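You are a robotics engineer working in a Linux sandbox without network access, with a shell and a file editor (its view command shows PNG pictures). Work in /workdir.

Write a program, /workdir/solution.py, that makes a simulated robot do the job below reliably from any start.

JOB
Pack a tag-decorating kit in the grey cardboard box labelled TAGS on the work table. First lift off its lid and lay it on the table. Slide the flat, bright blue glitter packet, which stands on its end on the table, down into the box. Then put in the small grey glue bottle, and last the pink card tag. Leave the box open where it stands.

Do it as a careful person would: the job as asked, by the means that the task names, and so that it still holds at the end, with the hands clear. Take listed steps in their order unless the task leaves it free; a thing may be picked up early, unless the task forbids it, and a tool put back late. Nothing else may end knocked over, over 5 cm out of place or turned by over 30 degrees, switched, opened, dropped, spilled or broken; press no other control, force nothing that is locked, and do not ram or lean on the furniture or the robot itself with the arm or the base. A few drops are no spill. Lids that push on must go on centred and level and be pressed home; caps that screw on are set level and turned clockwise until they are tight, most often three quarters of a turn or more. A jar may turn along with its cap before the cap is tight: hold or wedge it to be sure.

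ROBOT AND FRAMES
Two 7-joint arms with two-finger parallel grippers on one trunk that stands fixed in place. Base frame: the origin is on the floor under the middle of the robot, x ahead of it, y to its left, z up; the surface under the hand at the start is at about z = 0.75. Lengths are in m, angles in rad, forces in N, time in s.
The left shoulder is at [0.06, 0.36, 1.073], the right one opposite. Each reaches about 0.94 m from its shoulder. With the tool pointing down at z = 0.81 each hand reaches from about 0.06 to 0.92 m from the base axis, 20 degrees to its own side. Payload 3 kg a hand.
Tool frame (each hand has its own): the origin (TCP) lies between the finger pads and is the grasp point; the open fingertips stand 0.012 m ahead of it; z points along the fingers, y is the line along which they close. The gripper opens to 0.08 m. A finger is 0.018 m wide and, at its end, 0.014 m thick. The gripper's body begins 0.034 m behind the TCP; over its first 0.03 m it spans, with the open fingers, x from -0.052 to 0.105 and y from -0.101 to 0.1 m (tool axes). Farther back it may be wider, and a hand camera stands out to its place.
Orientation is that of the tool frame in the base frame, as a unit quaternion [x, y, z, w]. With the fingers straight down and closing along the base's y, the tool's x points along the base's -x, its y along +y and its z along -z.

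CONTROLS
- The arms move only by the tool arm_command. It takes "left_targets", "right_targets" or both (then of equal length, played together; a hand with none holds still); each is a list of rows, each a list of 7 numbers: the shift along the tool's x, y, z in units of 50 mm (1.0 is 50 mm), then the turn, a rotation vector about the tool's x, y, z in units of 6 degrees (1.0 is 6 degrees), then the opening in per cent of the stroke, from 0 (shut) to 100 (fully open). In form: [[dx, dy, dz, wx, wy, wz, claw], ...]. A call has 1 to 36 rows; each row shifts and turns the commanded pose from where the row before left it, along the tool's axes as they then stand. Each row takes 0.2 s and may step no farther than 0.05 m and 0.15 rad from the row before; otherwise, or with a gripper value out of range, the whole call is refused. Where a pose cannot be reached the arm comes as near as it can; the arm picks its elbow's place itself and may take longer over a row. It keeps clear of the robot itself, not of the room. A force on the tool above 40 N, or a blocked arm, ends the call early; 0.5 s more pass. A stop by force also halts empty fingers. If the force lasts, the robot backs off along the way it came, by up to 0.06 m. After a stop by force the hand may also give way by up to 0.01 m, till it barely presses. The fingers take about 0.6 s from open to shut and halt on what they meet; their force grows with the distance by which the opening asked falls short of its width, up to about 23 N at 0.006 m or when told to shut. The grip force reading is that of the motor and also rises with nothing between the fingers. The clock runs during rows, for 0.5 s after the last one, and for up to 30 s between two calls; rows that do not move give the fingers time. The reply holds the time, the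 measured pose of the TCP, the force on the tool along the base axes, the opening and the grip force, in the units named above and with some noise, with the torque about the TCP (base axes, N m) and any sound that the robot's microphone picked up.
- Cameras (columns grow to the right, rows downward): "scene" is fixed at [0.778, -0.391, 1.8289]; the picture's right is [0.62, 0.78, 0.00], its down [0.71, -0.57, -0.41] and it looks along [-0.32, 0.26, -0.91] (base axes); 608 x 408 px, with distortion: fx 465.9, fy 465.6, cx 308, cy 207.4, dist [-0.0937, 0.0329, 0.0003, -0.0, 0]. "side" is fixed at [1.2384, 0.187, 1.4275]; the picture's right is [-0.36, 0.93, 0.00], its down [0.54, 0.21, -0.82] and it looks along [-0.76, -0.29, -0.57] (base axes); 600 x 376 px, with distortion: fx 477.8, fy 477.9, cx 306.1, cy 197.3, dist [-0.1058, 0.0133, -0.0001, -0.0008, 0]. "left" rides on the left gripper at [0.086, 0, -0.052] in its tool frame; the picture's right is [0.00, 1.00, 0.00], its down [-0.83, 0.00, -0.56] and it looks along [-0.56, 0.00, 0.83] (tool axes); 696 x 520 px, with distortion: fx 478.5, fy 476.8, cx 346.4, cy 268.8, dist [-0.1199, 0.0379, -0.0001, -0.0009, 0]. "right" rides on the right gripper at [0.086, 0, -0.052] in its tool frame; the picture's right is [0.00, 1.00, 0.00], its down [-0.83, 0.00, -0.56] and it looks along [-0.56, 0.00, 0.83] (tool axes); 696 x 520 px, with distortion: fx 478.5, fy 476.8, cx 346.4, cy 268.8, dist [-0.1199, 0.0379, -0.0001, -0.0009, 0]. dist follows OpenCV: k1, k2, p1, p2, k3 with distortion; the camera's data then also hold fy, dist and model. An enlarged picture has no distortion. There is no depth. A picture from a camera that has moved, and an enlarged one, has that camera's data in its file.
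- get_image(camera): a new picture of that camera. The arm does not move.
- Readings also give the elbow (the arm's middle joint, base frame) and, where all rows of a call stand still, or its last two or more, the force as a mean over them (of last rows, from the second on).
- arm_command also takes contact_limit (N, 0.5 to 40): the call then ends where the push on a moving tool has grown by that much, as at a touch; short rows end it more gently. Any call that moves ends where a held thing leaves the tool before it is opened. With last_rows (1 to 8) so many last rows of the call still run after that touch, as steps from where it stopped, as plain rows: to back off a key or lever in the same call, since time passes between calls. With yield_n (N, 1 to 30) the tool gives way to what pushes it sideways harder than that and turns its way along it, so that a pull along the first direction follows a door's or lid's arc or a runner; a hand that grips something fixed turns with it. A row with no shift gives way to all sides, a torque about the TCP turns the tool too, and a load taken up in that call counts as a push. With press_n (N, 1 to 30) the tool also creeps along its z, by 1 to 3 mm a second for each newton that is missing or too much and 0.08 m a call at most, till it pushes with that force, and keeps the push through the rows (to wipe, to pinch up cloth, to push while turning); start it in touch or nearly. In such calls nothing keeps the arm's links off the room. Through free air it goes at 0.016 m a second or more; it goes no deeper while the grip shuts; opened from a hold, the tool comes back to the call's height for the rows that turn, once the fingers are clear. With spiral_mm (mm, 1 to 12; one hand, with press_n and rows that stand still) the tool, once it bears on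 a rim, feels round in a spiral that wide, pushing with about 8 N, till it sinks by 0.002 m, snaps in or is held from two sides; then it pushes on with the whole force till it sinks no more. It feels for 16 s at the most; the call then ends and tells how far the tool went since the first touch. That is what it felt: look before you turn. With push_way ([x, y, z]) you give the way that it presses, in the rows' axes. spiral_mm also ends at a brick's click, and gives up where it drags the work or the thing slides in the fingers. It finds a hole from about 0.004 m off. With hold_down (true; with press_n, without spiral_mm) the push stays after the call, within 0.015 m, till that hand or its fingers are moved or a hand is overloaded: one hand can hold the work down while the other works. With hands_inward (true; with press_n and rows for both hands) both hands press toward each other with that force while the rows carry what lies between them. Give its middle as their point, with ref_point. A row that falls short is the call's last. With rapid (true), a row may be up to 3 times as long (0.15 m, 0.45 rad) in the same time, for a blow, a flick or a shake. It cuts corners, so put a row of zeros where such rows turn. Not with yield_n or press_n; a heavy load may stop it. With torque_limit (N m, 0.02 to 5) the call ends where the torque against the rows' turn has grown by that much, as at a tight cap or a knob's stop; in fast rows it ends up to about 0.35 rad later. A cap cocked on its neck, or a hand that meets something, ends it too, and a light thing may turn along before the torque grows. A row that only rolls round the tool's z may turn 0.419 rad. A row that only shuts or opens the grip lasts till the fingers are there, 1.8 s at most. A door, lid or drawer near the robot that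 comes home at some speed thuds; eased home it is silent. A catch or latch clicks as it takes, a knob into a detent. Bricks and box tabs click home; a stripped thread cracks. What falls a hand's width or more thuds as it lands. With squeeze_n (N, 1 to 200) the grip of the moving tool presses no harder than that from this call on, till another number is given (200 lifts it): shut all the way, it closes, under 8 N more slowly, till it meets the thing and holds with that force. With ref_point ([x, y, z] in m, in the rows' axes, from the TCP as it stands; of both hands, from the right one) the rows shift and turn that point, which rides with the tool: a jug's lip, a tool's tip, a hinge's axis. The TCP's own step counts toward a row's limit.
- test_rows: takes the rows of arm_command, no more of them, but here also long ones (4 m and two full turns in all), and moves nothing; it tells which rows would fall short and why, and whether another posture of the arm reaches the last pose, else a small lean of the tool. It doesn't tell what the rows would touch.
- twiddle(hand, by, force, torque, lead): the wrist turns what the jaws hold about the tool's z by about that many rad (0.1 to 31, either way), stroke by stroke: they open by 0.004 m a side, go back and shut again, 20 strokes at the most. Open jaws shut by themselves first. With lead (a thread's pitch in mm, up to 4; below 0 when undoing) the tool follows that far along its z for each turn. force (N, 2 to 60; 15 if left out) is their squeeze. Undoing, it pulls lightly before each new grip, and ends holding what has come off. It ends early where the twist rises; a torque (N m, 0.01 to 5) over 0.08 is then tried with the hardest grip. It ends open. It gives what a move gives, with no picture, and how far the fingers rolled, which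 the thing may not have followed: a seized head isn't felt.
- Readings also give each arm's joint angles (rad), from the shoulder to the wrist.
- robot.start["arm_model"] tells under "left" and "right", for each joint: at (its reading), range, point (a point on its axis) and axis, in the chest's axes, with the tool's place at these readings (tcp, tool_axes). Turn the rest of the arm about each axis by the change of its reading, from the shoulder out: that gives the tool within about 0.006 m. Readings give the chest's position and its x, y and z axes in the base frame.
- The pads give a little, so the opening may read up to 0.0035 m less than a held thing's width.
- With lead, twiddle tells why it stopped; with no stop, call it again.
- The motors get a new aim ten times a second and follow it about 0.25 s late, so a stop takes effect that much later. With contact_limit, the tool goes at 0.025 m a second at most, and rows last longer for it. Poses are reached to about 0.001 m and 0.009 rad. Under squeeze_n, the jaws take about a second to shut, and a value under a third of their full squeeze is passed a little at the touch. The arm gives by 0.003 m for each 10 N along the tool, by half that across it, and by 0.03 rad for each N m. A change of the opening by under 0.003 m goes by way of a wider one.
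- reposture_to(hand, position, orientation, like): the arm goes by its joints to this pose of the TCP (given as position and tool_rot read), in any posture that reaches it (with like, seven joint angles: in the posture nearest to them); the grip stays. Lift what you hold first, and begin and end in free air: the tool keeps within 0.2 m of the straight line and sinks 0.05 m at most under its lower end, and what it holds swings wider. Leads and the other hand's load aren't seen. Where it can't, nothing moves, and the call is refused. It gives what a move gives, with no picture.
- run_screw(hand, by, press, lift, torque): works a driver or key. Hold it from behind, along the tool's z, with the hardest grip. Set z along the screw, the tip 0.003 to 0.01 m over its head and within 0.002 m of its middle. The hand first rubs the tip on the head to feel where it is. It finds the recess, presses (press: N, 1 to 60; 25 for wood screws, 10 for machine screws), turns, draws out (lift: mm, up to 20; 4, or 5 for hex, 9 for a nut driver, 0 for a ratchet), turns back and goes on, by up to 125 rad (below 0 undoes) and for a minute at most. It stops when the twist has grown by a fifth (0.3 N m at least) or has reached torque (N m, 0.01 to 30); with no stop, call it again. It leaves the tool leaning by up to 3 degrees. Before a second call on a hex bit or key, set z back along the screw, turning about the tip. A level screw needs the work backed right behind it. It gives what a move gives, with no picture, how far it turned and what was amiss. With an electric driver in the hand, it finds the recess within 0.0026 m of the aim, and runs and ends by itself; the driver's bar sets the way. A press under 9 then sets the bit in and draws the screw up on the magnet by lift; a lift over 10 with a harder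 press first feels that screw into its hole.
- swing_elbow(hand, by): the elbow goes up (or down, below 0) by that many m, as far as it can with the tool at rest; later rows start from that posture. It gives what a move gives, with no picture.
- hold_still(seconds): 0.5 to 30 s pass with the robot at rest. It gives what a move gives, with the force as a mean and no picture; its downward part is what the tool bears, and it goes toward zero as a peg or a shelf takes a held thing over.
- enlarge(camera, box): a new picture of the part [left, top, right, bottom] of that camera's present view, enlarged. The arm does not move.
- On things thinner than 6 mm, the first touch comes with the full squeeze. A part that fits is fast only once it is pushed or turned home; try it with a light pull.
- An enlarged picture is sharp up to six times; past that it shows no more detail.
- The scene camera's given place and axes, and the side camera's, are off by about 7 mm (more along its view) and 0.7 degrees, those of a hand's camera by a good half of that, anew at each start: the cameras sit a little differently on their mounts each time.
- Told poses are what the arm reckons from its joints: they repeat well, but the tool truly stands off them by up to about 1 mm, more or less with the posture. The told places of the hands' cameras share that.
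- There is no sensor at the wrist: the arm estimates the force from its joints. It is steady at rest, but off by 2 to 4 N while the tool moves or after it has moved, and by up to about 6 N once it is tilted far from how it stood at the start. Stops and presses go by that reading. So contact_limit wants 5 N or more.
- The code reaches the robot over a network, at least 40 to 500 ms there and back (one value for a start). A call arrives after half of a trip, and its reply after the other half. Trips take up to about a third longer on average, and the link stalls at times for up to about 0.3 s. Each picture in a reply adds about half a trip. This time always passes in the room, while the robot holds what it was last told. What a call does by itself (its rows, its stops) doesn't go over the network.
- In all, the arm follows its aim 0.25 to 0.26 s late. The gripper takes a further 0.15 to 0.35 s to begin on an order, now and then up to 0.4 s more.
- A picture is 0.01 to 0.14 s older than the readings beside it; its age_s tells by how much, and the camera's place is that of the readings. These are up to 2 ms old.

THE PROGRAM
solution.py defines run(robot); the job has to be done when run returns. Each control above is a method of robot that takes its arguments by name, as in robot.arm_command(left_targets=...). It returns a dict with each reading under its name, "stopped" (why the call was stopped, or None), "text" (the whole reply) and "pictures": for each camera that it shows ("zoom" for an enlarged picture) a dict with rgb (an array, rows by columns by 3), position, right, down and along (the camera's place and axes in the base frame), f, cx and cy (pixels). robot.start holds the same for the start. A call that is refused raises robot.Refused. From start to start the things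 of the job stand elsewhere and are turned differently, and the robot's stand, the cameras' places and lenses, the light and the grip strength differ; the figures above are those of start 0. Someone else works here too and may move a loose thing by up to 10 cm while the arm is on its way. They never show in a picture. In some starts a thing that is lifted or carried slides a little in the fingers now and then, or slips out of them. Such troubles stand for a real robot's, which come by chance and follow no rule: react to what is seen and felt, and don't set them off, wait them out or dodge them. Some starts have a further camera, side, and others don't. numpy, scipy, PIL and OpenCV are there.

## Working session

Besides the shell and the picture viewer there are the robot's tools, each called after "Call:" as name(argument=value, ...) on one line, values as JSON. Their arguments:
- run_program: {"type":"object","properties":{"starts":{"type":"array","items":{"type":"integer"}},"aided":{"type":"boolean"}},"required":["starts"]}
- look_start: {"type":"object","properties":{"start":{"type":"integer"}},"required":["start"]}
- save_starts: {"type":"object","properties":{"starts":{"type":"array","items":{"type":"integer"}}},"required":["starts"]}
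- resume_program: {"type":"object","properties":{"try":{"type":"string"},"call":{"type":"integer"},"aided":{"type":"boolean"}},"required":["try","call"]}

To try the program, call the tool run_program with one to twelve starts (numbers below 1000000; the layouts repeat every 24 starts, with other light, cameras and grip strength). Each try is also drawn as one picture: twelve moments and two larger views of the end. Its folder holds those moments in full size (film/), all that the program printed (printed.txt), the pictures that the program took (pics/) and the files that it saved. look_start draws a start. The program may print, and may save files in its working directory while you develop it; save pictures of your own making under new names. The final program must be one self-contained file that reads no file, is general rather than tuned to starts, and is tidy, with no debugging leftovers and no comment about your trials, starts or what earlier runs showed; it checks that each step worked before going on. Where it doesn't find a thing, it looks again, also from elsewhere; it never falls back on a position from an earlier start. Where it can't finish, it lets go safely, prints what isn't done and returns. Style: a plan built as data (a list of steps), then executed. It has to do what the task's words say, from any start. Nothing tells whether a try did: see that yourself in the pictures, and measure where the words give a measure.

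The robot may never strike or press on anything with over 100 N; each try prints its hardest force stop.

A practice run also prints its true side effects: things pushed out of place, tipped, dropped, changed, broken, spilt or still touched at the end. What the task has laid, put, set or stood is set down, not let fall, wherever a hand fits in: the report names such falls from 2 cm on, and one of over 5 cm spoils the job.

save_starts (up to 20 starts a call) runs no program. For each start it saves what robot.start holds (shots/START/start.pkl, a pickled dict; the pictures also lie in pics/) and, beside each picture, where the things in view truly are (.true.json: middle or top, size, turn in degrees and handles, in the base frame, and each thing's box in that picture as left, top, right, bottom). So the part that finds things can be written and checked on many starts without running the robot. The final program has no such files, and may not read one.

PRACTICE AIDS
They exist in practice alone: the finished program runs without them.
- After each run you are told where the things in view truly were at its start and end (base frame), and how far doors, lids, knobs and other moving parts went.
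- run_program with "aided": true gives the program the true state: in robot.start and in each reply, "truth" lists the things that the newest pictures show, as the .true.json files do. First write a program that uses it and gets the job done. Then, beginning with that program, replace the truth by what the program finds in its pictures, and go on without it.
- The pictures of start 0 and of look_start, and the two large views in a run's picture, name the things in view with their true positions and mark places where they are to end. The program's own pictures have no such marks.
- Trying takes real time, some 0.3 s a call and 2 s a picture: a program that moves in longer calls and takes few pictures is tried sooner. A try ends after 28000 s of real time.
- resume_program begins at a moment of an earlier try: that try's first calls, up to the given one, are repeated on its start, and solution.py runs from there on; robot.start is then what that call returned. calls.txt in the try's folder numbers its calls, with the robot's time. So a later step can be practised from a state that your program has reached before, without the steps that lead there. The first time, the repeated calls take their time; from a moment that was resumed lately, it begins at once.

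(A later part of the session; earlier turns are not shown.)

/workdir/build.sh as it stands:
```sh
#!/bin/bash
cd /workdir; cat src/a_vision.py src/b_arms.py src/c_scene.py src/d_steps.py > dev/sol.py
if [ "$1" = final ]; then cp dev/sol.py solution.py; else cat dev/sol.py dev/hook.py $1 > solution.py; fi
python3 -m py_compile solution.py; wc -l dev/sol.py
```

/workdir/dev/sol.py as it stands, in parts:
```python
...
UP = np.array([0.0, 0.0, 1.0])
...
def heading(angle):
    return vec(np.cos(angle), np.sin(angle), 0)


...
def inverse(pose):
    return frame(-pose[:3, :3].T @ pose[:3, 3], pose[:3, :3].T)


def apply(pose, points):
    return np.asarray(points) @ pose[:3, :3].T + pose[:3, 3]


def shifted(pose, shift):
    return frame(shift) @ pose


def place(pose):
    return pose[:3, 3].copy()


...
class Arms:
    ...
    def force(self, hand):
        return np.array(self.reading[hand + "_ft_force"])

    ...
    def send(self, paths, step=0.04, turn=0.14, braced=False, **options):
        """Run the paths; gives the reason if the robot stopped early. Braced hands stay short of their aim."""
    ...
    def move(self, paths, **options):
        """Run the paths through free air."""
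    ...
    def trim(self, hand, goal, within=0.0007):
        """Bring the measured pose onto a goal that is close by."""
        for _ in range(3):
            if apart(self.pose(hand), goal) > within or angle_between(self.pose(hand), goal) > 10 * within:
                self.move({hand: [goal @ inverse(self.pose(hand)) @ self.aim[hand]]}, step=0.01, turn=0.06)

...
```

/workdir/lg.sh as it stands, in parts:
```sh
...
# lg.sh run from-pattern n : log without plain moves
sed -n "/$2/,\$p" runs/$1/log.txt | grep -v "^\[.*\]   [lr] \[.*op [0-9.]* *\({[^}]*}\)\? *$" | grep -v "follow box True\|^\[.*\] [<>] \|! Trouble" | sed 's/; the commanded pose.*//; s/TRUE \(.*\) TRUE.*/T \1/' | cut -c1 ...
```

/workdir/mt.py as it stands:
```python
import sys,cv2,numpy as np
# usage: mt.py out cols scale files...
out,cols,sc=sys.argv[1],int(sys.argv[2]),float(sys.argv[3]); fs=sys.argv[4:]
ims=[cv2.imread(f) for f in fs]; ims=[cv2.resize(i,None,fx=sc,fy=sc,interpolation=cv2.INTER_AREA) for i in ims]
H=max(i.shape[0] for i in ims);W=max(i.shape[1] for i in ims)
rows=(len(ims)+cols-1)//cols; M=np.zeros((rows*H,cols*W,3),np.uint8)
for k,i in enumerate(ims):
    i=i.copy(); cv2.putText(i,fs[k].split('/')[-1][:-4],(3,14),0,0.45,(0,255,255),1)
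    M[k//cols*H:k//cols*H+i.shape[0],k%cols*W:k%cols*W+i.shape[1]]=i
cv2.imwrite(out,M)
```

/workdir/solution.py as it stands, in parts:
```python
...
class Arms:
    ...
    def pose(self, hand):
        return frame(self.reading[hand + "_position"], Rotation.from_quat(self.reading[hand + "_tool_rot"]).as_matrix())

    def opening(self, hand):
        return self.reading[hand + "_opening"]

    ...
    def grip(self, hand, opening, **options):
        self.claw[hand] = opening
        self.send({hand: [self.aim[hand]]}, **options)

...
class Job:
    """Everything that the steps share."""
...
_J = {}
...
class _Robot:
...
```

Call:
run_program(starts=[144,145,146,147,148,149,150,151], aided=true)

```text
start 144: the program ran to its end; ended at 691 s after 391 calls; force stops 0; side effects: tag pink on the floor; tag pink was dropped, not set down; picture: runs/028_start144/film.png
truly, at the start (base frame, m): grey tag box lid middle [0.552, -0.053, 0.882], turned -132.0 degrees; work table top [0.78, -0.05, 0.75], turned -90.0 degrees; blue glitter pack middle [0.443, -0.561, 0.806], turned 105.0 degrees; small glue bottle middle [0.589, 0.207, 0.792], turned 44.0 degrees; pink card tag middle [0.585, 0.109, 0.75], turned 146.0 degrees; beige card tag middle [0.7, -0.49, 0.75], turned -90.0 degrees; wooden paste brush middle [0.7, 0.16, 0.758], turned -88.0 degrees; grey tag box middle [0.552, -0.053, 0.82], turned -132.0 degrees; paste dish middle [0.78, 0.24, 0.762], turned -90.0 degrees; punch lever middle [0.736, -0.65, 0.844], turned to -0.0 degrees (shut 0.0, open 13.0); black glass paperweight middle [0.861, -0.384, 0.787], turned -90.0 degrees; bone folder middle [0.71, 0.351, 0.756], turned -82.0 degrees
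truly, at the end (base frame, m): grey tag box lid middle [0.482, 0.28, 0.761], turned -120.0 degrees; work table top [0.78, -0.05, 0.75], turned -90.0 degrees; blue glitter pack middle [0.567, -0.036, 0.81], turned -42.0 degrees; grey box top [0.552, -0.053, 0.754], turned -132.0 degrees; small glue bottle middle [0.518, -0.065, 0.796], turned 16.0 degrees; pink card tag middle [0.263, 0.047, 0.0], turned -164.0 degrees; blue glued book block middle [0.503, 0.61, 0.786], turned 3.0 degrees; punch lever middle [0.736, -0.65, 0.844], turned to -0.0 degrees (shut 0.0, open 13.0); rust glued book block middle [0.5, 0.61, 0.762], turned 0.0 degrees; rubber stamp middle [0.655, 0.545, 0.789], turned -90.0 degrees; teal painted board middle [0.5, -0.71, 0.751], turned -86.0 degrees; index card middle [0.635, 0.65, 0.75], turned -90.0 degrees
truly, parts that move: punch lever turns from 0 (shut) to 13 (open) degrees: -0 at the start, -0 to -0 on the way, -0 at the end; wide green page turns from 156 (shut) to 15 (open) degrees: 15 at the start, 15 to 15 on the way, 15 at the end; pink and orange flap turns from 0 (shut) to 180 (open) degrees: 0 at the start, 0 to 0 on the way, 0 at the end; rust orange flap turns from 0 (shut) to 180 (open) degrees: 0 at the start, 0 to 0 on the way, 0 at the end; green fold-out flap turns from 0 (shut) to 180 (open) degrees: 0 at the start, 0 to 0 on the way, 0 at the end; narrow green page turns from 159 (shut) to 18 (open) degrees: 159 at the start, 159 to 159 on the way, 159 at the end; left table drawer slides from 0 (shut) to 320 (open) mm: 0 at the start, 0 to 0 on the way, 0 at the end; punch pin slides from 0 (shut) to 9 (open) mm: 0 at the start, 0 to 0 on the way, 0 at the end
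4 done; Trouble: the tag is not in the fingers | Trouble: the card tag is not found | Trouble: the card tag is not found | Trouble: the card tag is not found | Trouble: the card tag is not found | Trouble: the right hand fell short of its goal | Trouble: the card tag is not found | Trouble: the card tag is not found | Not done: put the card tag into the box calls 391 sim 691.0 real 844 MB 274

start 145: the program ran to its end; ended at 412 s after 159 calls; force stops 0; side effects: none; picture: runs/028_start145/film.png
truly, at the start (base frame, m): grey tag box lid middle [0.579, -0.214, 0.882], turned 94.0 degrees; work table top [0.83, -0.05, 0.75], turned -90.0 degrees; blue glitter pack middle [0.471, -0.244, 0.806], turned -162.0 degrees; small glue bottle middle [0.61, 0.142, 0.792], turned -10.0 degrees; pink card tag middle [0.626, 0.309, 0.75], turned -32.0 degrees; grey tag box middle [0.579, -0.214, 0.82], turned 94.0 degrees; wooden paste brush middle [0.75, 0.16, 0.758], turned -88.0 degrees
truly, at the end (base frame, m): grey tag box lid middle [0.529, 0.08, 0.761], turned 135.0 degrees; work table top [0.83, -0.05, 0.75], turned -90.0 degrees; blue glitter pack middle [0.577, -0.193, 0.81], turned -177.0 degrees; small glue bottle middle [0.6, -0.244, 0.796], turned -31.0 degrees; pink card tag middle [0.56, -0.249, 0.801], turned -86.0 degrees; blue glued book block middle [0.553, 0.61, 0.786], turned 3.0 degrees; rust glued book block middle [0.55, 0.61, 0.762], turned 0.0 degrees; teal painted board middle [0.55, -0.71, 0.751], turned -86.0 degrees; punch lever middle [0.786, -0.65, 0.844], turned to -0.0 degrees (shut 0.0, open 13.0); rubber stamp middle [0.705, 0.545, 0.789], turned -90.0 degrees
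truly, parts that move: punch lever turns from 0 (shut) to 13 (open) degrees: -0 at the start, -0 to -0 on the way, -0 at the end; rust orange flap turns from 0 (shut) to 180 (open) degrees: 0 at the start, 0 to 0 on the way, 0 at the end; dark page turns from 164 (shut) to 23 (open) degrees: 163.5 at the start, 163.5 to 163.5 on the way, 163.5 at the end; narrow green page turns from 159 (shut) to 18 (open) degrees: 159 at the start, 159 to 159 on the way, 159 at the end
5 done;  calls 159 sim 411.3 real 479 MB 274

start 146: the program ran to its end; ended at 542 s after 244 calls; force stops 0; side effects: none; picture: runs/028_start146/film.png
truly, at the start (base frame, m): grey tag box lid middle [0.635, 0.015, 0.882], turned -96.0 degrees; work table top [0.83, -0.1, 0.75], turned -90.0 degrees; blue glitter pack middle [0.571, -0.33, 0.806], turned -86.0 degrees; small glue bottle middle [0.441, -0.199, 0.792], turned -150.0 degrees; pink card tag middle [0.491, 0.068, 0.75], turned -52.0 degrees; grey tag box middle [0.635, 0.015, 0.82], turned -96.0 degrees
truly, at the end (base frame, m): grey tag box lid middle [0.531, 0.257, 0.761], turned -120.0 degrees; work table top [0.83, -0.1, 0.75], turned -90.0 degrees; blue glitter pack middle [0.633, -0.003, 0.81], turned 174.0 degrees; grey box top [0.635, 0.017, 0.754], turned -96.0 degrees; small glue bottle middle [0.658, 0.048, 0.796], turned -131.0 degrees; pink card tag middle [0.643, 0.051, 0.803], turned 84.0 degrees; blue glued book block middle [0.553, 0.56, 0.786], turned 3.0 degrees; rust glued book block middle [0.55, 0.56, 0.762], turned 0.0 degrees; punch lever middle [0.786, -0.7, 0.844], turned to -0.0 degrees (shut 0.0, open 13.0)
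truly, parts that move: punch lever turns from 0 (shut) to 13 (open) degrees: -0 at the start, -0 to -0 on the way, -0 at the end; green fold-out flap turns from 0 (shut) to 180 (open) degrees: 0 at the start, 0 to 0 on the way, 0 at the end; journal front cover turns from 90 (shut) to 0 (open) degrees: 88.7 at the start, 88.7 to 88.7 on the way, 88.7 at the end; wide green page turns from 156 (shut) to 15 (open) degrees: 15 at the start, 15 to 15 on the way, 15 at the end; magenta doily page turns from 155 (shut) to 13 (open) degrees: 13.3 at the start, 13.3 to 13.3 on the way, 13.3 at the end; title page turns from 154 (shut) to 12 (open) degrees: 11.5 at the start, 11.5 to 11.5 on the way, 11.5 at the end; left table drawer slides from 0 (shut) to 320 (open) mm: 0 at the start, 0 to 0 on the way, 0 at the end
5 done; Trouble: stopped in row 2 (right hand): the held thing left the tool; the commanded pose is now the measured o | Trouble: stopped in row 9 (right hand): the held thing left the tool; the commanded pose is now the measured o calls 244 sim 542.2 real 640 MB 274

start 147: the program ran to its end; ended at 684 s after 308 calls; force stops 0; side effects: none; picture: runs/028_start147/film.png
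truly, at the start (base frame, m): grey tag box lid middle [0.509, -0.17, 0.882], turned -39.0 degrees; work table top [0.83, -0.05, 0.75], turned -90.0 degrees; blue glitter pack middle [0.604, -0.345, 0.806], turned -166.0 degrees; small glue bottle middle [0.472, -0.026, 0.792], turned 91.0 degrees; pink card tag middle [0.47, 0.144, 0.75], turned -84.0 degrees; grey tag box middle [0.509, -0.17, 0.82], turned -39.0 degrees
truly, at the end (base frame, m): grey tag box lid middle [0.59, 0.299, 0.761], turned -106.0 degrees; work table top [0.83, -0.05, 0.75], turned -90.0 degrees; blue glitter pack middle [0.493, -0.158, 0.81], turned -129.0 degrees; grey box top [0.51, -0.17, 0.754], turned -39.0 degrees; small glue bottle middle [0.546, -0.177, 0.796], turned 89.0 degrees; pink card tag middle [0.539, -0.19, 0.804], turned -38.0 degrees; blue glued book block middle [0.553, 0.61, 0.786], turned 3.0 degrees; rust glued book block middle [0.55, 0.61, 0.762], turned 0.0 degrees; teal painted board middle [0.55, -0.71, 0.751], turned -86.0 degrees; punch lever middle [0.786, -0.65, 0.844], turned to -0.0 degrees (shut 0.0, open 13.0); rubber stamp middle [0.705, 0.545, 0.789], turned -90.0 degrees
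truly, parts that move: punch lever turns from 0 (shut) to 13 (open) degrees: -0 at the start, -0 to -0 on the way, -0 at the end; journal front cover turns from 90 (shut) to 0 (open) degrees: 88.7 at the start, 88.7 to 88.7 on the way, 88.7 at the end; cream journal page turns from 89 (shut) to 5 (open) degrees: 88.9 at the start, 88.9 to 88.9 on the way, 88.9 at the end; lilac journal page turns from 89 (shut) to 7 (open) degrees: 89.2 at the start, 89.2 to 89.2 on the way, 89.2 at the end; punch pin slides from 0 (shut) to 9 (open) mm: 0 at the start, 0 to 0 on the way, 0 at the end; left table drawer slides from 0 (shut) to 320 (open) mm: 0 at the start, 0 to 0 on the way, 0 at the end
5 done; Trouble: stopped in row 6 (right hand): the held thing left the tool; the commanded pose is now the measured o | Trouble: stopped in row 6 (right hand): the held thing left the tool; the commanded pose is now the measured o | Trouble: the right hand fell short of its goal | Trouble: stopped in row 10 (right hand): the held thing left the tool; the commanded pose is now the measured  | Trouble: stopped in row 1 (right hand): the held thing left the tool; the commanded pose is now the measured o calls 308 sim 683.8 real 796 MB 274

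start 148: the program ran to its end; ended at 445 s after 188 calls; force stops 0; side effects: none; picture: runs/028_start148/film.png
truly, at the start (base frame, m): grey tag box lid middle [0.57, -0.245, 0.882], turned -133.0 degrees; work table top [0.83, -0.05, 0.75], turned -90.0 degrees; blue glitter pack middle [0.45, -0.265, 0.806], turned 91.0 degrees; small glue bottle middle [0.516, -0.055, 0.792], turned -157.0 degrees; pink card tag middle [0.625, 0.166, 0.75], turned -27.0 degrees; grey tag box middle [0.57, -0.245, 0.82], turned -133.0 degrees
truly, at the end (base frame, m): grey tag box lid middle [0.532, 0.318, 0.761], turned 180.0 degrees; work table top [0.83, -0.05, 0.75], turned -90.0 degrees; blue glitter pack middle [0.582, -0.23, 0.81], turned -43.0 degrees; small glue bottle middle [0.529, -0.259, 0.796], turned -52.0 degrees; pink card tag middle [0.558, -0.287, 0.801], turned -133.0 degrees; blue glued book block middle [0.553, 0.61, 0.786], turned 3.0 degrees; rust glued book block middle [0.55, 0.61, 0.762], turned 0.0 degrees; teal painted board middle [0.55, -0.71, 0.751], turned -86.0 degrees; punch lever middle [0.786, -0.65, 0.844], turned to -0.0 degrees (shut 0.0, open 13.0); rubber stamp middle [0.705, 0.545, 0.789], turned -90.0 degrees
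truly, parts that move: punch lever turns from 0 (shut) to 13 (open) degrees: -0 at the start, -0 to -0 on the way, -0 at the end; left table drawer slides from 0 (shut) to 320 (open) mm: 0 at the start, 0 to 0 on the way, 0 at the end; punch pin slides from 0 (shut) to 9 (open) mm: 0 at the start, 0 to 0 on the way, 0 at the end
5 done;  calls 188 sim 444.8 real 519 MB 274

start 149: the program ran to its end; ended at 354 s after 151 calls; force stops 0; side effects: none; picture: runs/028_start149/film.png
truly, at the start (base frame, m): grey tag box lid middle [0.493, -0.083, 0.882], turned -160.0 degrees; work table top [0.83, -0.05, 0.75], turned -90.0 degrees; blue glitter pack middle [0.633, -0.278, 0.806], turned -122.0 degrees; small glue bottle middle [0.654, 0.082, 0.792], turned 65.0 degrees; pink card tag middle [0.463, 0.251, 0.75], turned 9.0 degrees; wooden paste brush middle [0.75, 0.16, 0.758], turned -88.0 degrees; bone folder middle [0.76, 0.351, 0.756], turned -82.0 degrees; grey tag box middle [0.493, -0.083, 0.82], turned -160.0 degrees; paste dish middle [0.83, 0.24, 0.762], turned -90.0 degrees
truly, at the end (base frame, m): grey tag box lid middle [0.61, 0.279, 0.761], turned 135.0 degrees; work table top [0.83, -0.05, 0.75], turned -90.0 degrees; blue glitter pack middle [0.511, -0.076, 0.81], turned -69.0 degrees; small glue bottle middle [0.455, -0.08, 0.796], turned 12.0 degrees; pink card tag middle [0.467, -0.115, 0.801], turned 21.0 degrees; blue glued book block middle [0.553, 0.61, 0.786], turned 3.0 degrees; rust glued book block middle [0.55, 0.61, 0.762], turned 0.0 degrees; teal painted board middle [0.55, -0.71, 0.751], turned -86.0 degrees; punch lever middle [0.786, -0.65, 0.844], turned to -0.0 degrees (shut 0.0,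 open 13.0); rubber stamp middle [0.705, 0.545, 0.789], turned -90.0 degrees
truly, parts that move: punch lever turns from 0 (shut) to 13 (open) degrees: -0 at the start, -0 to -0 on the way, -0 at the end; wide green page turns from 156 (shut) to 15 (open) degrees: 15 at the start, 15 to 15 on the way, 15 at the end; magenta doily page turns from 155 (shut) to 13 (open) degrees: 13.3 at the start, 13.3 to 13.3 on the way, 13.3 at the end; green fold-out flap turns from 0 (shut) to 180 (open) degrees: 0 at the start, 0 to 0 on the way, 0 at the end; left table drawer slides from 0 (shut) to 320 (open) mm: 0 at the start, 0 to 0 on the way, 0 at the end
5 done;  calls 151 sim 353.8 real 394 MB 274

start 150: the program ran to its end; ended at 386 s after 152 calls; force stops 0; side effects: none; picture: runs/028_start150/film.png
truly, at the start (base frame, m): grey tag box lid middle [0.501, -0.105, 0.882], turned -105.0 degrees; work table top [0.83, -0.1, 0.75], turned -90.0 degrees; blue glitter pack middle [0.467, -0.246, 0.806], turned 46.0 degrees; small glue bottle middle [0.519, 0.216, 0.792], turned 29.0 degrees; pink card tag middle [0.563, 0.022, 0.75], turned 105.0 degrees; grey tag box middle [0.501, -0.105, 0.82], turned -105.0 degrees; bone folder middle [0.76, 0.301, 0.756], turned -82.0 degrees; wooden paste brush middle [0.75, 0.11, 0.758], turned -88.0 degrees; paste dish middle [0.83, 0.19, 0.762], turned -90.0 degrees; ink pad middle [0.85, 0.34, 0.76], turned -87.0 degrees; grey cover board middle [0.845, 0.05, 0.754], turned -87.0 degrees; rubber stamp middle [0.705, 0.495, 0.789], turned -90.0 degrees
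truly, at the end (base frame, m): grey tag box lid middle [0.629, 0.22, 0.761], turned -106.0 degrees; work table top [0.83, -0.1, 0.75], turned -90.0 degrees; blue glitter pack middle [0.495, -0.124, 0.81], turned -15.0 degrees; grey box top [0.501, -0.105, 0.754], turned -105.0 degrees; small glue bottle middle [0.529, -0.078, 0.796], turned 26.0 degrees; pink card tag middle [0.515, -0.074, 0.803], turned 75.0 degrees; blue glued book block middle [0.553, 0.56, 0.786], turned 3.0 degrees; rust glued book block middle [0.55, 0.56, 0.762], turned 0.0 degrees; punch lever middle [0.786, -0.7, 0.844], turned to -0.0 degrees (shut 0.0, open 13.0)
truly, parts that move: punch lever turns from 0 (shut) to 13 (open) degrees: -0 at the start, -0 to -0 on the way, -0 at the end; journal front cover turns from 90 (shut) to 0 (open) degrees: 88.7 at the start, 88.7 to 88.7 on the way, 88.7 at the end; cream journal page turns from 89 (shut) to 5 (open) degrees: 88.9 at the start, 88.9 to 88.9 on the way, 88.9 at the end; left table drawer slides from 0 (shut) to 320 (open) mm: 0 at the start, 0 to 0 on the way, 0 at the end
5 done;  calls 152 sim 386.2 real 460 MB 274

start 151: the program ran to its end; ended at 443 s after 199 calls; force stops 0; side effects: none; picture: runs/028_start151/film.png
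truly, at the start (base frame, m): grey tag box lid middle [0.577, -0.128, 0.882], turned 59.0 degrees; work table top [0.88, -0.05, 0.75], turned -90.0 degrees; blue glitter pack middle [0.71, -0.402, 0.806], turned -9.0 degrees; small glue bottle middle [0.589, 0.126, 0.792], turned -148.0 degrees; pink card tag middle [0.622, 0.258, 0.75], turned -142.0 degrees; grey tag box middle [0.577, -0.128, 0.82], turned 59.0 degrees
truly, at the end (base frame, m): grey tag box lid middle [0.718, -0.104, 0.761], turned 90.0 degrees; work table top [0.88, -0.05, 0.75], turned -90.0 degrees; blue glitter pack middle [0.588, -0.109, 0.81], turned 149.0 degrees; grey box top [0.578, -0.128, 0.754], turned 59.0 degrees; small glue bottle middle [0.546, -0.146, 0.796], turned -156.0 degrees; pink card tag middle [0.556, -0.157, 0.803], turned -122.0 degrees; blue glued book block middle [0.603, 0.61, 0.786], turned 3.0 degrees; rust glued book block middle [0.6, 0.61, 0.762], turned 0.0 degrees; teal painted board middle [0.6, -0.71, 0.751], turned -86.0 degrees
truly, parts that move: punch lever turns from 0 (shut) to 13 (open) degrees: -0 at the start, -0 to -0 on the way, -0 at the end; punch pin slides from 0 (shut) to 9 (open) mm: 0 at the start, 0 to 0 on the way, 0 at the end; green fold-out flap turns from 0 (shut) to 180 (open) degrees: 0 at the start, 0 to 0 on the way, 0 at the end; rust orange flap turns from 0 (shut) to 180 (open) degrees: 0 at the start, 0 to 0 on the way, 0 at the end; pink and orange flap turns from 0 (shut) to 180 (open) degrees: 0 at the start, 0 to 0 on the way, 0 at the end; red orange flap turns from 0 (shut) to 180 (open) degrees: 0 at the start, 0 to 0 on the way, 0 at the end; left table drawer slides from 0 (shut) to 320 (open) mm: 0 at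 the start, 0 to 0 on the way, 0 at the end
5 done; Trouble: stopped in row 2 (right hand): the held thing left the tool; the commanded pose is now the measured o calls 199 sim 442.6 real 535 MB 274
```

```bash
cd /workdir && n=$(grep -n "> pinch" runs/028_start144/log.txt | head -1 | cut -d: -f1); sed -n "$((n-12)),$((n+32))p" runs/028_start144/log.txt | sed 's/; the commanded pose.*//' | cut -c1-200; ls runs/028_start144/*.jpg
```

```text
[ 279.0 c122] > next_stroke
[ 279.0 c122] < next_stroke left op 0.016 shift [-61.  -2.   0.] turn 0 cpu 0.2
[ 283.9 c123]   l [465.1  52.9 920.3] [-23.5   0.3  -0.2] err [ 0.6 -1.6  0.3] 0.6 F [ 0.4  0.3 -0.7] op 0.0157   
[ 290.1 c124]   l [464.4  54.  787.2] [-23.1   0.4  -0. ] err [-0.1 -0.5  0.2] 0.4 F [0.  0.2 1.1] op 0.0157 {'contact_limit': 12}  
[ 290.1 c125] follow card tag True m1.00 s0.80 [442.3  51.8 750.4] x-82.8 up-0 moved 0.3 TRUE [442.  51. 750.] 97.0 tilt 0
[ 291.4 c126]   l [464.7  53.8 782.2] [-23.1  -0.1  -0.2] err [ 0.5 -1.1  0.4] 0.5 F [ 0.  -0.1  0.7] op 0.0157   
[ 293.3 c127]   l [464.7  54.3 762.9] [-23.1  -0.1  -0.2] err [ 0.4 -0.3  7. ] 0.3 F [-1.6 -1.3  2.7] op 0.0157 {'contact_limit': 5} stopped in row 4 (left hand): touch [0.19, -0.18, 0.02]
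[ 297.8 c128]   l [406.1  51.9 762.7] [-22.5  -0.5   0.1] err [ 2.6 -0.8 -0.2] 0.6 F [ 2.9 -0.9  9.5] op 0.0158 {'press_n': 10}  
[ 299.9 c129]   l [403.3  53.  858.5] [-22.6  -0.2   0.1] err [-2.8  1.1 -4.2] 0.2 F [-1.2 -0.6 -0.1] op 0.0157   
[ 299.9 c130] follow card tag True m1.00 s1.00 [386.8  49.4 750.4] x-82.3 up-0 moved 2.4 TRUE [386.  49. 750.] 98.0 tilt 0
[ 305.1 c131]   l [ 500.3  600.6 1168.6] [ 0.   0.1 -0. ] err [ 0.3  0.6 -1.4] 0.1 F [-0.6  0.5  1. ] op 0.0157   
[ 305.1 c132] < slide_to_edge right cpu 1.4
[ 305.1 c132] > pinch
[ 309.8 c133]   r [ 436.2   57.  1028.4] [97.5  0.3 -0.2] err [-0.1  0.8 -1.6] 0.4 F [-0.4 -0.9 -1.2] op 0.0797   
[ 313.1 c134]   r [339.1  43.1 808.1] [97.7  0.2 56.1] err [-0.6  0.  -0.2] 0.3 F [-0.2 -1.5  1.7] op 0.0797   
[ 313.1 c135] follow card tag True m1.00 s0.95 [386.8  49.8 750.4] x-82.4 up0 moved 0.3 TRUE [386.  49. 750.] 98.0 tilt 0
[ 316.5 c136]   r [339.5  42.8 747.5] [97.6  0.3 56. ] err [-0.2 -0.3 -0.8] 0.3 F [-0.9 -0.3  2.9] op 0.0797 {'contact_limit': 12}  
[ 318.1 c137]   r [339.5  42.6 747.5] [97.6 -0.1 56. ] err [-0.1 -0.4 -0.6] 0.2 F [-1.   0.   2.9] op 0.032   
[ 318.1 c138]    SOUND  [[1.0, 0.0, 0.0], [0.0, 1.0, 0.0], [0.0, 0.0, 1.0]] heard: thud
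[ 321.7 c138]   r [339.5  42.6 747.6] [97.6 -0.1 56. ] err [-0.1 -0.3 -0.4] 0.1 F [-1.   0.3  2.8] op 0.0 {'squeeze_n': 4}  
[ 323.2 c139]   r [340.1  43.  758.3] [97.6 -0.1 56. ] err [-0.1 -0.1 -0. ] 0.2 F [-1.3  0.6  1.8] op 0.0   
[ 324.8 c140]   r [340.9  43.6 773.3] [97.6 -0.1 56. ] err [-0.   0.4 -0. ] 0.2 F [-2.   0.3  2.1] op 0.0   
[ 326.8 c141]   r [342.6  43.6 798.9] [97.6 -0.1 56. ] err [0.4 0.2 0.6] 0.2 F [-2.2 -1.6  1.3] op 0.0   
[ 329.2 c142]   r [343.9  43.5 838.6] [97.6 -0.1 56. ] err [-0.2 -0.2  0.3] 0.2 F [-0.2 -0.4  2.3] op 0.0   
[ 330.3 c143]   r [343.8  43.5 838.6] [97.6 -0.1 56. ] err [-0.3 -0.1  0.2] 0.1 F [-0.1 -0.4  2.4] op 0.0 {'squeeze_n': 200}  
[ 334.0 c144]   r [ 437.1   57.5 1030.1] [98.2  0.  -0. ] err [0.8 1.3 0.1] 0.5 F [ 0.  -1.8 -1.1] op 0.0   
[ 334.0 c144] < pinch  cpu 0.1
[ 334.0 c144] > stow
[ 334.0 c144] > show_tag
[ 338.8 c145]   r [ 553.3  -50.8 1041.2] [ 0.   0.3 -0. ] err [0.7 0.8 1.2] 0.3 F [-1.5 -1.4 -0.3] op 0.0   
[ 343.2 c146]   l [ 552.6  168.6 1114.4] [-90.1 -36.3  -0.3] err [-0.   0.4 -0.5] 0.4 F [0.5 0.2 0.3] op 0.0157   
[ 343.2 c147] load card tag False m0.01 s0.87 in hand [ 0.  0. 51.] lean [0. 0.] world [552.9 -51.1 990.2] TRUE [263.  47.   0.] -164.0 tilt 0
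[ 345.8 c148]   l [ 460.9  148.8 1114.8] [-65.1 -36.2  -0.2] err [ 1.2  1.2 -0.1] 0.3 F [-1.1 -1.6  1.5] op 0.0157   
[ 345.8 c149] load card tag False m0.01 s0.79 in hand [ 0.  0. 51.] lean [0. 0.] world [552.8 -50.7 990.1] TRUE [263.  47.   0.] -164.0 tilt 0
[ 345.8 c149] ! Trouble in show_tag the tag is not in the fingers
[ 345.8 c149] ! Trouble in stow the tag is not in the fingers
[ 345.8 c149] TROUBLE the tag is not in the fingers
[ 351.2 c150]   l [ 470.   100.5 1220.6] [-0.1 11.9  0.1] err [0.  0.5 0.6] 0.2 F [-1.  -0.1  1.5] op 0.0799   
[ 351.2 c150]   r [ 470.6 -518.6 1222.1] [-0.1 11.8  0. ] err [0.6 1.4 2.1] 0.2 F [-1.2  0.2 -1.7] op 0.0799   
[ 354.3 c153]   l [ 470.6  420.4 1219.7] [-0.1 11.9  0.1] err [ 0.6  0.4 -0.3] 0.2 F [ 0.1 -2.   0.6] op 0.0799   
[ 354.3 c153]   r [ 470.3 -200.1 1219.1] [-0.1 11.8  0. ] err [ 0.3 -0.1 -0.9] 0.2 F [-1.2 -0.7 -2.2] op 0.0799   
[ 358.2 c156]   l [ 580.     0.8 1150.2] [-80.   19.8   0.1] err [0.  0.8 0.2] 0.2 F [ 0.3 -0.7  2. ] op 0.0799   
[ 358.2 c156]   r [ 579.6 -549.9 1150.4] [80.2 20.3  0.1] err [-0.4  0.1  0.4] 0.4 F [ 0.1 -0.1 -2.9] op 0.0799   
[ 361.2 c159]   l [ 580.2  250.2 1150.1] [-80.1  19.9  -0. ] err [0.2 0.2 0.1] 0.2 F [2.2 1.1 2.2] op 0.0799   
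[ 361.2 c159]   r [ 580.3 -299.4 1149.7] [80.1 20.3 -0. ] err [ 0.3  0.6 -0.3] 0.3 F [-0.2  0.  -2. ] op 0.0799   
runs/028_start144/dbg_070_load_packet.jpg
runs/028_start144/dbg_072_load_packet.jpg
runs/028_start144/dbg_093_load_bottle.jpg
runs/028_start144/dbg_147_load_tag.jpg
runs/028_start144/dbg_149_load_tag.jpg
runs/028_start144/room.jpg
```

```bash
cd /workdir && ls runs/028_start144/film; ls runs/028_start144/pics | sed -n 40,62p | tr '\n' ' '; sed -n 132,142p runs/028_start144/calls.txt | cut -c1-200; grep "edge" runs/028_start144/log.txt | head -2; grep -A8 "> pinch" runs/028_start14[5689]/log.txt | grep -v ">" | cut -c18-150
```

```text
00_0s.png
01_28s.png
02_65s.png
03_94s.png
04_126s.png
05_162s.png
06_222s.png
07_284s.png
08_354s.png
09_443s.png
10_578s.png
11_691s.png
049_right.png 051_left.json 051_left.png 052_right.json 052_right.png 062_left.json 062_left.png 063_right.json 063_right.png 072_left.json 072_left.png 076_right.json 076_right.png 081_right.json 081_right.png 090_right.json 090_right.png 092_right.json 092_right.png 101_right.json 101_right.png 104_left.json 104_left.png 132 305.2 s test_rows
133 309.8 s arm_command
134 313.1 s arm_command
135 313.2 s get_image
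136 316.5 s arm_command
137 318.1 s arm_command
138 321.7 s arm_command
139 323.2 s arm_command
140 324.8 s arm_command
141 326.8 s arm_command
142 329.2 s arm_command
[  68.8 c31] edge 0.3610000000000001 0.0 [array([ 1.9,  1.4,  0.7,  2.8,  5. , -0.2]), array([ 3.5, -2.1, -2.8, -6.5, -0.3, -0.9])]
[ 230.4 c104] > slide_to_edge
/log.txt-[ 334.0 c133]   r [ 476.1  272.9 1027. ] [117.3   0.3  -0.2] err [-1.2 -0.8 -3. ] 0.4 F [0.4 1.  0.7] op 0.08   
/log.txt-[ 337.5 c134]   r [391.  228.7 808.2] [117.2   0.2  56. ] err [ 0.4 -0.4 -0.1] 0.2 F [ 0.7  3.9 -0.1] op 0.08   
/log.txt-[ 337.5 c135] follow card tag True m1.00 s0.91 [434.  250.8 750.4] x117.5 up-0 moved 1.1 TRUE [433. 250. 750.] -63.0 tilt 0
/log.txt-[ 341.7 c136]   r [391.  229.1 747.9] [117.2   0.2  56. ] err [ 0.4 -0.  -0.4] 0.2 F [1.6 3.7 0.9] op 0.08 {'contact_limit':
/log.txt-[ 343.6 c137]   r [391.  229.1 748.1] [117.2   0.2  56. ] err [ 0.3 -0.  -0.1] 0.2 F [1.5 3.8 0.6] op 0.0319   
/log.txt-[ 349.6 c138]   r [389.7 229.3 749.8] [117.3  -0.1  56. ] err [-1.1  0.2  1.6] 0.2 F [-0.5  2.9  3.5] op 0.0138 {'squeeze_n'
/log.txt-[ 352.2 c139]   r [391.1 228.6 758. ] [117.3  -0.1  56.4] err [ 0.  -0.7 -0.3] 0.4 F [1.2 3.6 0.2] op 0.0034   
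/log.txt-[ 354.1 c140]   r [391.8 229.3 773. ] [117.2  -0.1  56.1] err [ 0.1 -0.4 -0.3] 0.2 F [ 1.7  4.  -1.2] op 0.0025   

/log.txt-[ 347.1 c164]   r [ 485.2   55.1 1029.5] [96.5  0.3  0.1] err [ 0.9 -0.  -0.5] 0.4 F [-1.6  1.4  0.3] op 0.0798   
/log.txt-[ 350.1 c165]   r [387.3  43.8 807.8] [96.2  0.  56.1] err [-0.1 -0.7 -0.5] 0.1 F [ 0.4  0.6 -1. ] op 0.0798   
/log.txt-[ 350.1 c166] follow card tag True m1.00 s0.89 [433.7  50.8 750.4] x96.3 up0 moved 1.4 TRUE [434.  50. 750.] -84.0 tilt 0
/log.txt-[ 353.4 c167]   r [387.2  44.1 747.7] [96.2  0.  56.1] err [-0.2 -0.4 -0.6] 0.1 F [-0.1  1.1 -0.8] op 0.0798 {'contact_limit
/log.txt-[ 355.0 c168]   r [387.3  44.  747.7] [96.2  0.  56.1] err [-0.1 -0.4 -0.5] 0.1 F [ 0.2  0.5 -1. ] op 0.0322   
/log.txt-[ 357.4 c169]   r [386.1  44.3 749.2] [96.4  0.1 56.1] err [-1.2  0.   1.1] 0.2 F [-2.   1.7  3.3] op 0.0133 {'squeeze_n': 4
/log.txt-[ 358.5 c170]   r [387.6  43.7 754.1] [96.3  0.1 56.3] err [-0.3 -0.8 -4.2] 0.3 F [1.5 1.9 1. ] op 0.009  stopped in row 4 (
/log.txt-[ 360.6 c171]   r [388.8  44.5 773.3] [96.2  0.1 55.9] err [ 0.1 -0.1 -0. ] 0.2 F [-1.4  1.8  0.2] op 0.0049   

/log.txt-[ 478.2 c218]   l [ 480.5  -97.3 1029.8] [-88.2  -0.1   0.2] err [-1.1  0.3 -0.2] 0.3 F [ 0.4 -0.6  1.8] op 0.0795   
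/log.txt-[ 481.2 c219]   l [ 383.8 -100.4  808.2] [-88.4  -0.  -56.1] err [-0.4  0.5 -0.1] 0.3 F [ 0.1 -0.4  1.7] op 0.0795   
/log.txt-[ 481.2 c220] follow card tag True m1.00 s0.92 [ 431.9 -100.9  750.4] x92.0 up0 moved 1.6 TRUE [ 432. -101.  750.] 92.0 tilt
/log.txt-[ 484.5 c221]   l [ 384.  -100.5  748.5] [-88.3   0.  -56. ] err [-0.2  0.4  0.2] 0.2 F [ 0.  -0.1  4.1] op 0.0795 {'contact
/log.txt-[ 486.1 c222]   l [ 384.  -100.5  748.4] [-88.3   0.  -56. ] err [-0.1  0.3  0. ] 0.2 F [ 0.  -1.2  3.7] op 0.0325   
/log.txt-[ 489.3 c223]   l [ 383.7 -100.5  748.8] [-88.2  -0.1 -56.1] err [-0.4  0.2  0.4] 0.2 F [ 0.1 -0.8  5.2] op 0.011 {'squeeze_
/log.txt-[ 490.4 c224]   l [ 384.3 -100.2  755.2] [-88.3  -0.  -56.2] err [-0.4  0.6 -3.1] 0.3 F [ 0.6 -1.2  2.5] op 0.0064  stopped 
/log.txt-[ 492.4 c225]   l [ 384.9 -101.3  774.5] [-88.2  -0.1 -56.8] err [-0.5 -0.5  1.2] 0.8 F [ 0.6 -0.2  7.2] op 0.0026   

/log.txt-[ 374.0 c160]   r [ 481.3  102.4 1028.2] [95.1  0.2  0.1] err [-0.2 -0.2 -1.8] 0.3 F [-0.2  1.7  0.8] op 0.0796   
/log.txt-[ 377.2 c161]   r [385.5  93.1 806.7] [95.2  0.1 56.4] err [ 1.2 -0.9 -1.6] 0.4 F [0.3 0.7 1.8] op 0.0796   
/log.txt-[ 377.2 c162] follow card tag True m1.00 s0.89 [432.   96.3 750.4] x95.4 up0 moved 1.9 TRUE [433.  98. 750.] -85.0 tilt 0
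/log.txt-[ 381.0 c163]   r [383.7  94.9 748.8] [95.2  0.1 56.4] err [-0.6  0.9  0.5] 0.4 F [0.3 0.3 2.3] op 0.0796 {'contact_limit': 
/log.txt-[ 382.2 c164]   r [384.4  93.8 748.2] [95.2  0.1 55.8] err [-0.4  0.5  0.2] 0.2 F [0.5 1.5 2.4] op 0.0796   
/log.txt-[ 383.9 c165]   r [384.3  93.7 748.1] [95.2  0.1 55.8] err [-0.4  0.3  0.1] 0.2 F [1.8 2.3 3.1] op 0.0324   
/log.txt-[ 388.3 c166]   r [384.2  94.1 748.8] [95.3  0.1 56. ] err [-0.4  0.6  0.8] 0.3 F [-0.8  1.3  5.1] op 0.0117 {'squeeze_n': 4
/log.txt-[ 389.7 c167]   r [385.1  94.1 755.7] [94.7 -0.5 56.3] err [ 0.3  0.1 -2.6] 0.7 F [1.6 1.  5.5] op 0.0055  stopped in row 4 

/log.txt-[ 293.3 c126]   r [ 482.5  147.1 1029.6] [88.4 -0.  -0. ] err [-1.3  0.9 -0.4] 0.3 F [0.1 0.2 0.7] op 0.0798   
/log.txt-[ 296.3 c127]   r [385.1 149.8 807.7] [88.  -0.1 55.8] err [-1.2  0.3 -0.6] 0.2 F [1.3 1.6 1.2] op 0.0798   
/log.txt-[ 296.3 c128] follow card tag True m0.99 s0.96 [434.4 149.  750.4] x-91.5 up0 moved 1.2 TRUE [435. 149. 750.] 88.0 tilt 0
/log.txt-[ 299.8 c129]   r [385.5 149.7 748. ] [87.9  0.2 56.2] err [-0.8  0.2 -0.3] 0.3 F [ 0.8  1.  -0.2] op 0.0798 {'contact_limit
/log.txt-[ 301.6 c130]   r [385.5 149.6 747.9] [87.9  0.2 56.2] err [-0.6  0.1 -0.3] 0.2 F [ 0.3  0.7 -0.7] op 0.0319   
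/log.txt-[ 304.8 c131]   r [384.2 149.7 748.7] [88.  -0.1 56.3] err [-1.8  0.2  0.5] 0.3 F [-0.1  1.   1.8] op 0.0129 {'squeeze_n': 4
/log.txt-[ 306.1 c132]   r [387.1 149.  755.4] [88.1 -0.2 56.2] err [ 0.3 -0.4 -2.9] 0.3 F [0.5 1.4 1.6] op 0.0068  stopped in row 4 
/log.txt-[ 308.2 c133]   r [387.6 148.8 772.6] [88.2  0.  56.1] err [ 0.  -0.6 -0.7] 0.1 F [ 1.7  0.6 -1.3] op 0.0049   
```

```bash
cd /workdir && cp solution.py /tmp/sol_dev_028.py; ls runs/028_start144/pics | grep -c side; python3 mt.py pics/a.png 2 1 runs/028_start144/pics/13[05]_*.png; cat > dev/t_pinch.py <<'EOF'

def run(robot):
    job = Job(_Robot(robot)); _J['job'] = job; arms = job.arms; hand = 'right'
    print(arms.pose(hand)[:3, 3], arms.opening(hand))
    def pic(): job.scene.robot.get_image(camera=hand)
    pic(); arms.grip(hand, 0.032); pic(); print(arms.opening(hand), _J['truth']['pink card tag'])
    arms.grip(hand, 0, squeeze_n=4); pic(); print(arms.opening(hand), _J['truth']['pink card tag'])
EOF
./build.sh dev/t_pinch.py
```

```text
2
1766 dev/sol.py
```

Call:
resume_program(try="028_start144", call=136, aided=true)

```text
start 144: the program ran to its end; ended at 322 s after 5 calls; force stops 0; side effects: tag pink is still touched; picture: runs/029_start144/film.png
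truly, at the start (base frame, m): grey tag box lid middle [0.552, -0.053, 0.882], turned -132.0 degrees; work table top [0.78, -0.05, 0.75], turned -90.0 degrees; blue glitter pack middle [0.443, -0.561, 0.806], turned 105.0 degrees; small glue bottle middle [0.589, 0.207, 0.792], turned 44.0 degrees; pink card tag middle [0.585, 0.109, 0.75], turned 146.0 degrees; beige card tag middle [0.7, -0.49, 0.75], turned -90.0 degrees; wooden paste brush middle [0.7, 0.16, 0.758], turned -88.0 degrees; grey tag box middle [0.552, -0.053, 0.82], turned -132.0 degrees; paste dish middle [0.78, 0.24, 0.762], turned -90.0 degrees; punch lever middle [0.736, -0.65, 0.844], turned to -0.0 degrees (shut 0.0, open 13.0); black glass paperweight middle [0.861, -0.384, 0.787], turned -90.0 degrees; bone folder middle [0.71, 0.351, 0.756], turned -82.0 degrees
truly, at the end (base frame, m): grey tag box lid middle [0.482, 0.28, 0.761], turned -120.0 degrees; work table top [0.78, -0.05, 0.75], turned -90.0 degrees; blue glitter pack middle [0.567, -0.036, 0.81], turned -42.0 degrees; grey box top [0.552, -0.053, 0.754], turned -132.0 degrees; small glue bottle middle [0.518, -0.065, 0.796], turned 16.0 degrees; pink card tag middle [0.382, 0.049, 0.757], turned 96.0 degrees; grey tag box middle [0.552, -0.053, 0.82], turned -132.0 degrees; left table drawer middle [0.578, 0.3, 0.658], slid to 0.0 (shut 0.0, open 0.32); wooden paste brush middle [0.7, 0.16, 0.758], turned -88.0 degrees; blue glued book block middle [0.503, 0.61, 0.786], turned 3.0 degrees; red flat brush middle [0.714, -0.06, 0.758], turned -86.0 degrees; rust glued book block middle [0.5, 0.61, 0.762], turned 0.0 degrees; rubber stamp middle [0.655, 0.545, 0.789], turned -90.0 degrees; index card middle [0.635, 0.65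, 0.75], turned -90.0 degrees
truly, parts that move: punch lever turns from 0 (shut) to 13 (open) degrees: -0 at the start, -0 to -0 on the way, -0 at the end; wide green page turns from 156 (shut) to 15 (open) degrees: 15 at the start, 15 to 15 on the way, 15 at the end; pink and orange flap turns from 0 (shut) to 180 (open) degrees: 0 at the start, 0 to 0 on the way, 0 at the end; rust orange flap turns from 0 (shut) to 180 (open) degrees: 0 at the start, 0 to 0 on the way, 0 at the end; punch pin slides from 0 (shut) to 9 (open) mm: 0 at the start, 0 to 0 on the way, 0 at the end; green fold-out flap turns from 0 (shut) to 180 (open) degrees: 0 at the start, 0 to 0 on the way, 0 at the end; narrow green page turns from 159 (shut) to 18 (open) degrees: 159 at the start, 159 to 159 on the way, 159 at the end; left table drawer slides from 0 (shut) to 320 (open) mm: 0 at the start, 0 to 0 on the way, 0 at the end
[0.34  0.043 0.748] 0.0797
0.032 {'name': 'pink card tag', 'centre': [0.386, 0.049, 0.75], 'size': [0.056, 0.1, 0.001], 'yaw': 98.0, 'tilt': 0, 'foot_top_z': [0.75, 0.751]}
0.016 {'name': 'pink card tag', 'centre': [0.382, 0.049, 0.757], 'size': [0.056, 0.1, 0.001], 'yaw': 96.0, 'tilt': 18, 'foot_top_z': [0.741, 0.774]}
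```

```bash
cd /workdir; ls runs/029_start144/pics runs/029_start144/film; python3 mt.py pics/a.png 3 0.75 $(ls runs/029_start144/pics/*right.png | tail -3)
```

```text
runs/029_start144/film:
00_0s.png
01_19s.png
02_44s.png
03_65s.png
04_88s.png
05_106s.png
06_134s.png
07_162s.png
08_192s.png
09_235s.png
10_284s.png
11_322s.png

runs/029_start144/pics:
170_right.json
170_right.png
172_right.json
172_right.png
174_right.json
174_right.png
```

View /workdir/pics/a.png

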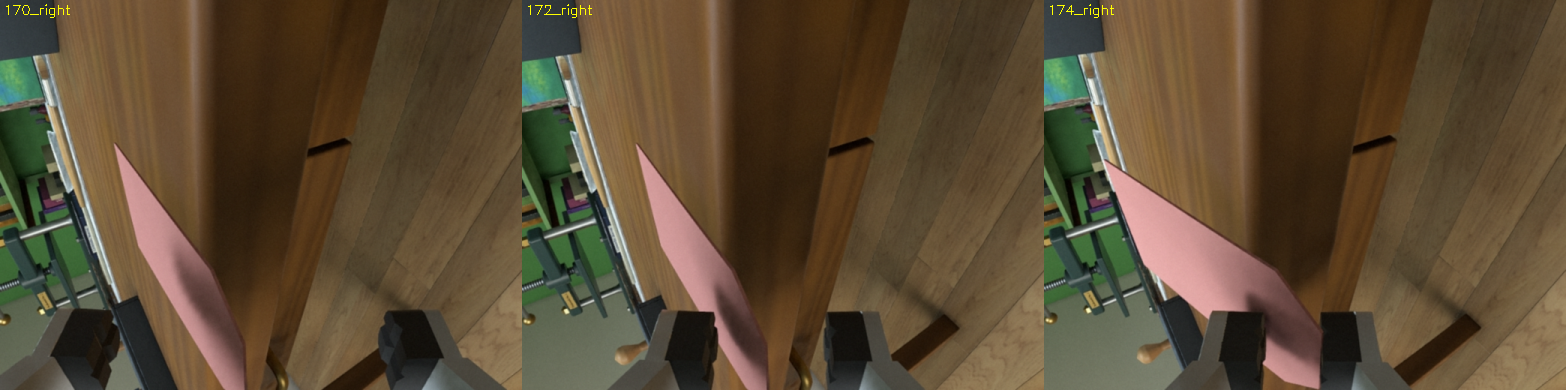

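```bash
cd /workdir && cat > dev/t_pinch.py <<'EOF'

def run(robot):
    job = Job(_Robot(robot)); _J['job'] = job; arms = job.arms; hand = 'right'
    def pic():
        job.scene.robot.get_image(camera=hand); t = _J['truth']['pink card tag']
        return f"{np.array(t['centre'])*1000} {t['yaw']} tilt {t['tilt']} z {t['foot_top_z']}"
    base = arms.pose(hand); up = base[:3, 1] * np.sign(base[2, 1])
    pic(); c0 = np.array(_J['truth']['pink card tag']['centre'])
    arms.grip(hand, 0.032)
    for h in (0.004, 0.0055, 0.007, 0.009, 0.006):
        c = np.array(_J['truth']['pink card tag']['centre']) - c0; c[2] = 0
        goal = shifted(base, up * h + c)
        arms.move({hand: [goal]}); arms.trim(hand, goal)
        f0 = arms.force(hand)
        arms.grip(hand, 0, squeeze_n=4); print(h, 'shut', arms.opening(hand), (arms.force(hand) - f0).round(1), ((place(arms.pose(hand)) - place(goal))*1000).round(1), pic())
        if h != 0.006:
            arms.grip(hand, 0.032, squeeze_n=200); print('   open', pic())
    for height in (0.01, 0.025, 0.05, 0.09):
        s = arms.send({hand: [shifted(goal, height * (UP + 0.05 * heading(0)))]}, step=0.005); print(height, arms.opening(hand), (s or '')[:60], pic())
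    arms.grip(hand, 0, squeeze_n=200); pic()
    print('in hand', apply(inverse(arms.pose(hand)), np.array(_J['truth']['pink card tag']['centre'])) * 1000)
EOF
./build.sh dev/t_pinch.py
```

```text
1766 dev/sol.py
```

Call:
resume_program(try="028_start144", call=136, aided=true)

```text
start 144: the program ran to its end; ended at 358 s after 37 calls; force stops 0; side effects: tag pink is still touched; picture: runs/030_start144/film.png
truly, at the start (base frame, m): grey tag box lid middle [0.552, -0.053, 0.882], turned -132.0 degrees; work table top [0.78, -0.05, 0.75], turned -90.0 degrees; blue glitter pack middle [0.443, -0.561, 0.806], turned 105.0 degrees; small glue bottle middle [0.589, 0.207, 0.792], turned 44.0 degrees; pink card tag middle [0.585, 0.109, 0.75], turned 146.0 degrees; beige card tag middle [0.7, -0.49, 0.75], turned -90.0 degrees; wooden paste brush middle [0.7, 0.16, 0.758], turned -88.0 degrees; grey tag box middle [0.552, -0.053, 0.82], turned -132.0 degrees; paste dish middle [0.78, 0.24, 0.762], turned -90.0 degrees; punch lever middle [0.736, -0.65, 0.844], turned to -0.0 degrees (shut 0.0, open 13.0); black glass paperweight middle [0.861, -0.384, 0.787], turned -90.0 degrees; bone folder middle [0.71, 0.351, 0.756], turned -82.0 degrees
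truly, at the end (base frame, m): grey tag box lid middle [0.482, 0.28, 0.761], turned -120.0 degrees; work table top [0.78, -0.05, 0.75], turned -90.0 degrees; blue glitter pack middle [0.567, -0.036, 0.81], turned -42.0 degrees; grey box top [0.552, -0.053, 0.754], turned -132.0 degrees; small glue bottle middle [0.518, -0.065, 0.796], turned 16.0 degrees; pink card tag middle [0.391, 0.049, 0.815], turned 98.0 degrees; grey tag box middle [0.552, -0.053, 0.82], turned -132.0 degrees; wooden paste brush middle [0.7, 0.16, 0.758], turned -88.0 degrees; blue glued book block middle [0.503, 0.61, 0.786], turned 3.0 degrees; red flat brush middle [0.714, -0.06, 0.758], turned -86.0 degrees; rust glued book block middle [0.5, 0.61, 0.762], turned 0.0 degrees; rubber stamp middle [0.655, 0.545, 0.789], turned -90.0 degrees; index card middle [0.635, 0.65, 0.75], turned -90.0 degrees
truly, parts that move: punch lever turns from 0 (shut) to 13 (open) degrees: -0 at the start, -0 to -0 on the way, -0 at the end; left table drawer slides from 0 (shut) to 320 (open) mm: 0 at the start, 0 to 0 on the way, 0 at the end
0.004 shut 0.0122 [-1.  -0.1  3.6] [-0.4 -0.1  0.8] [386.  49. 753.] 97.0 tilt 7 z [0.747, 0.76]
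   open [387.  49. 750.] 97.0 tilt 0 z [0.75, 0.751]
0.0055 shut 0.0121 [ 1.  -0.2  1.7] [ 0.6 -0.3  0.3] [386.  49. 750.] 97.0 tilt 0 z [0.75, 0.751]
   open [386.  49. 750.] 97.0 tilt 0 z [0.75, 0.751]
0.007 shut 0.0103 [ 0.1 -0.1  1.5] [-0.2 -0.1  0.5] [387.  49. 751.] 97.0 tilt 1 z [0.75, 0.752]
   open [387.  49. 750.] 97.0 tilt 0 z [0.75, 0.751]
0.009 shut 0.0097 [ 0.4 -0.2  2.4] [ 0.1 -0.7  1. ] [390.  50. 752.] 97.0 tilt 2 z [0.75, 0.754]
   open [389.  50. 750.] 97.0 tilt 0 z [0.75, 0.751]
0.006 shut 0.0115 [0.2 0.1 0.8] [ 0.3  0.2 -0.1] [389.  50. 750.] 97.0 tilt 0 z [0.75, 0.751]
0.01 0.0086  [390.  50. 756.] 97.0 tilt 6 z [0.75, 0.762]
0.025 0.0052  [391.  50. 764.] 97.0 tilt 16 z [0.75, 0.778]
0.05 0.0025 stopped in row 5 (right hand): the held thing left the tool; [392.  51. 772.] 98.0 tilt 26 z [0.75, 0.795]
0.09 0.0002  [391.  49. 815.] 98.0 tilt 34 z [0.787, 0.843]
in hand [ 0.168 -0.379 49.116]
```

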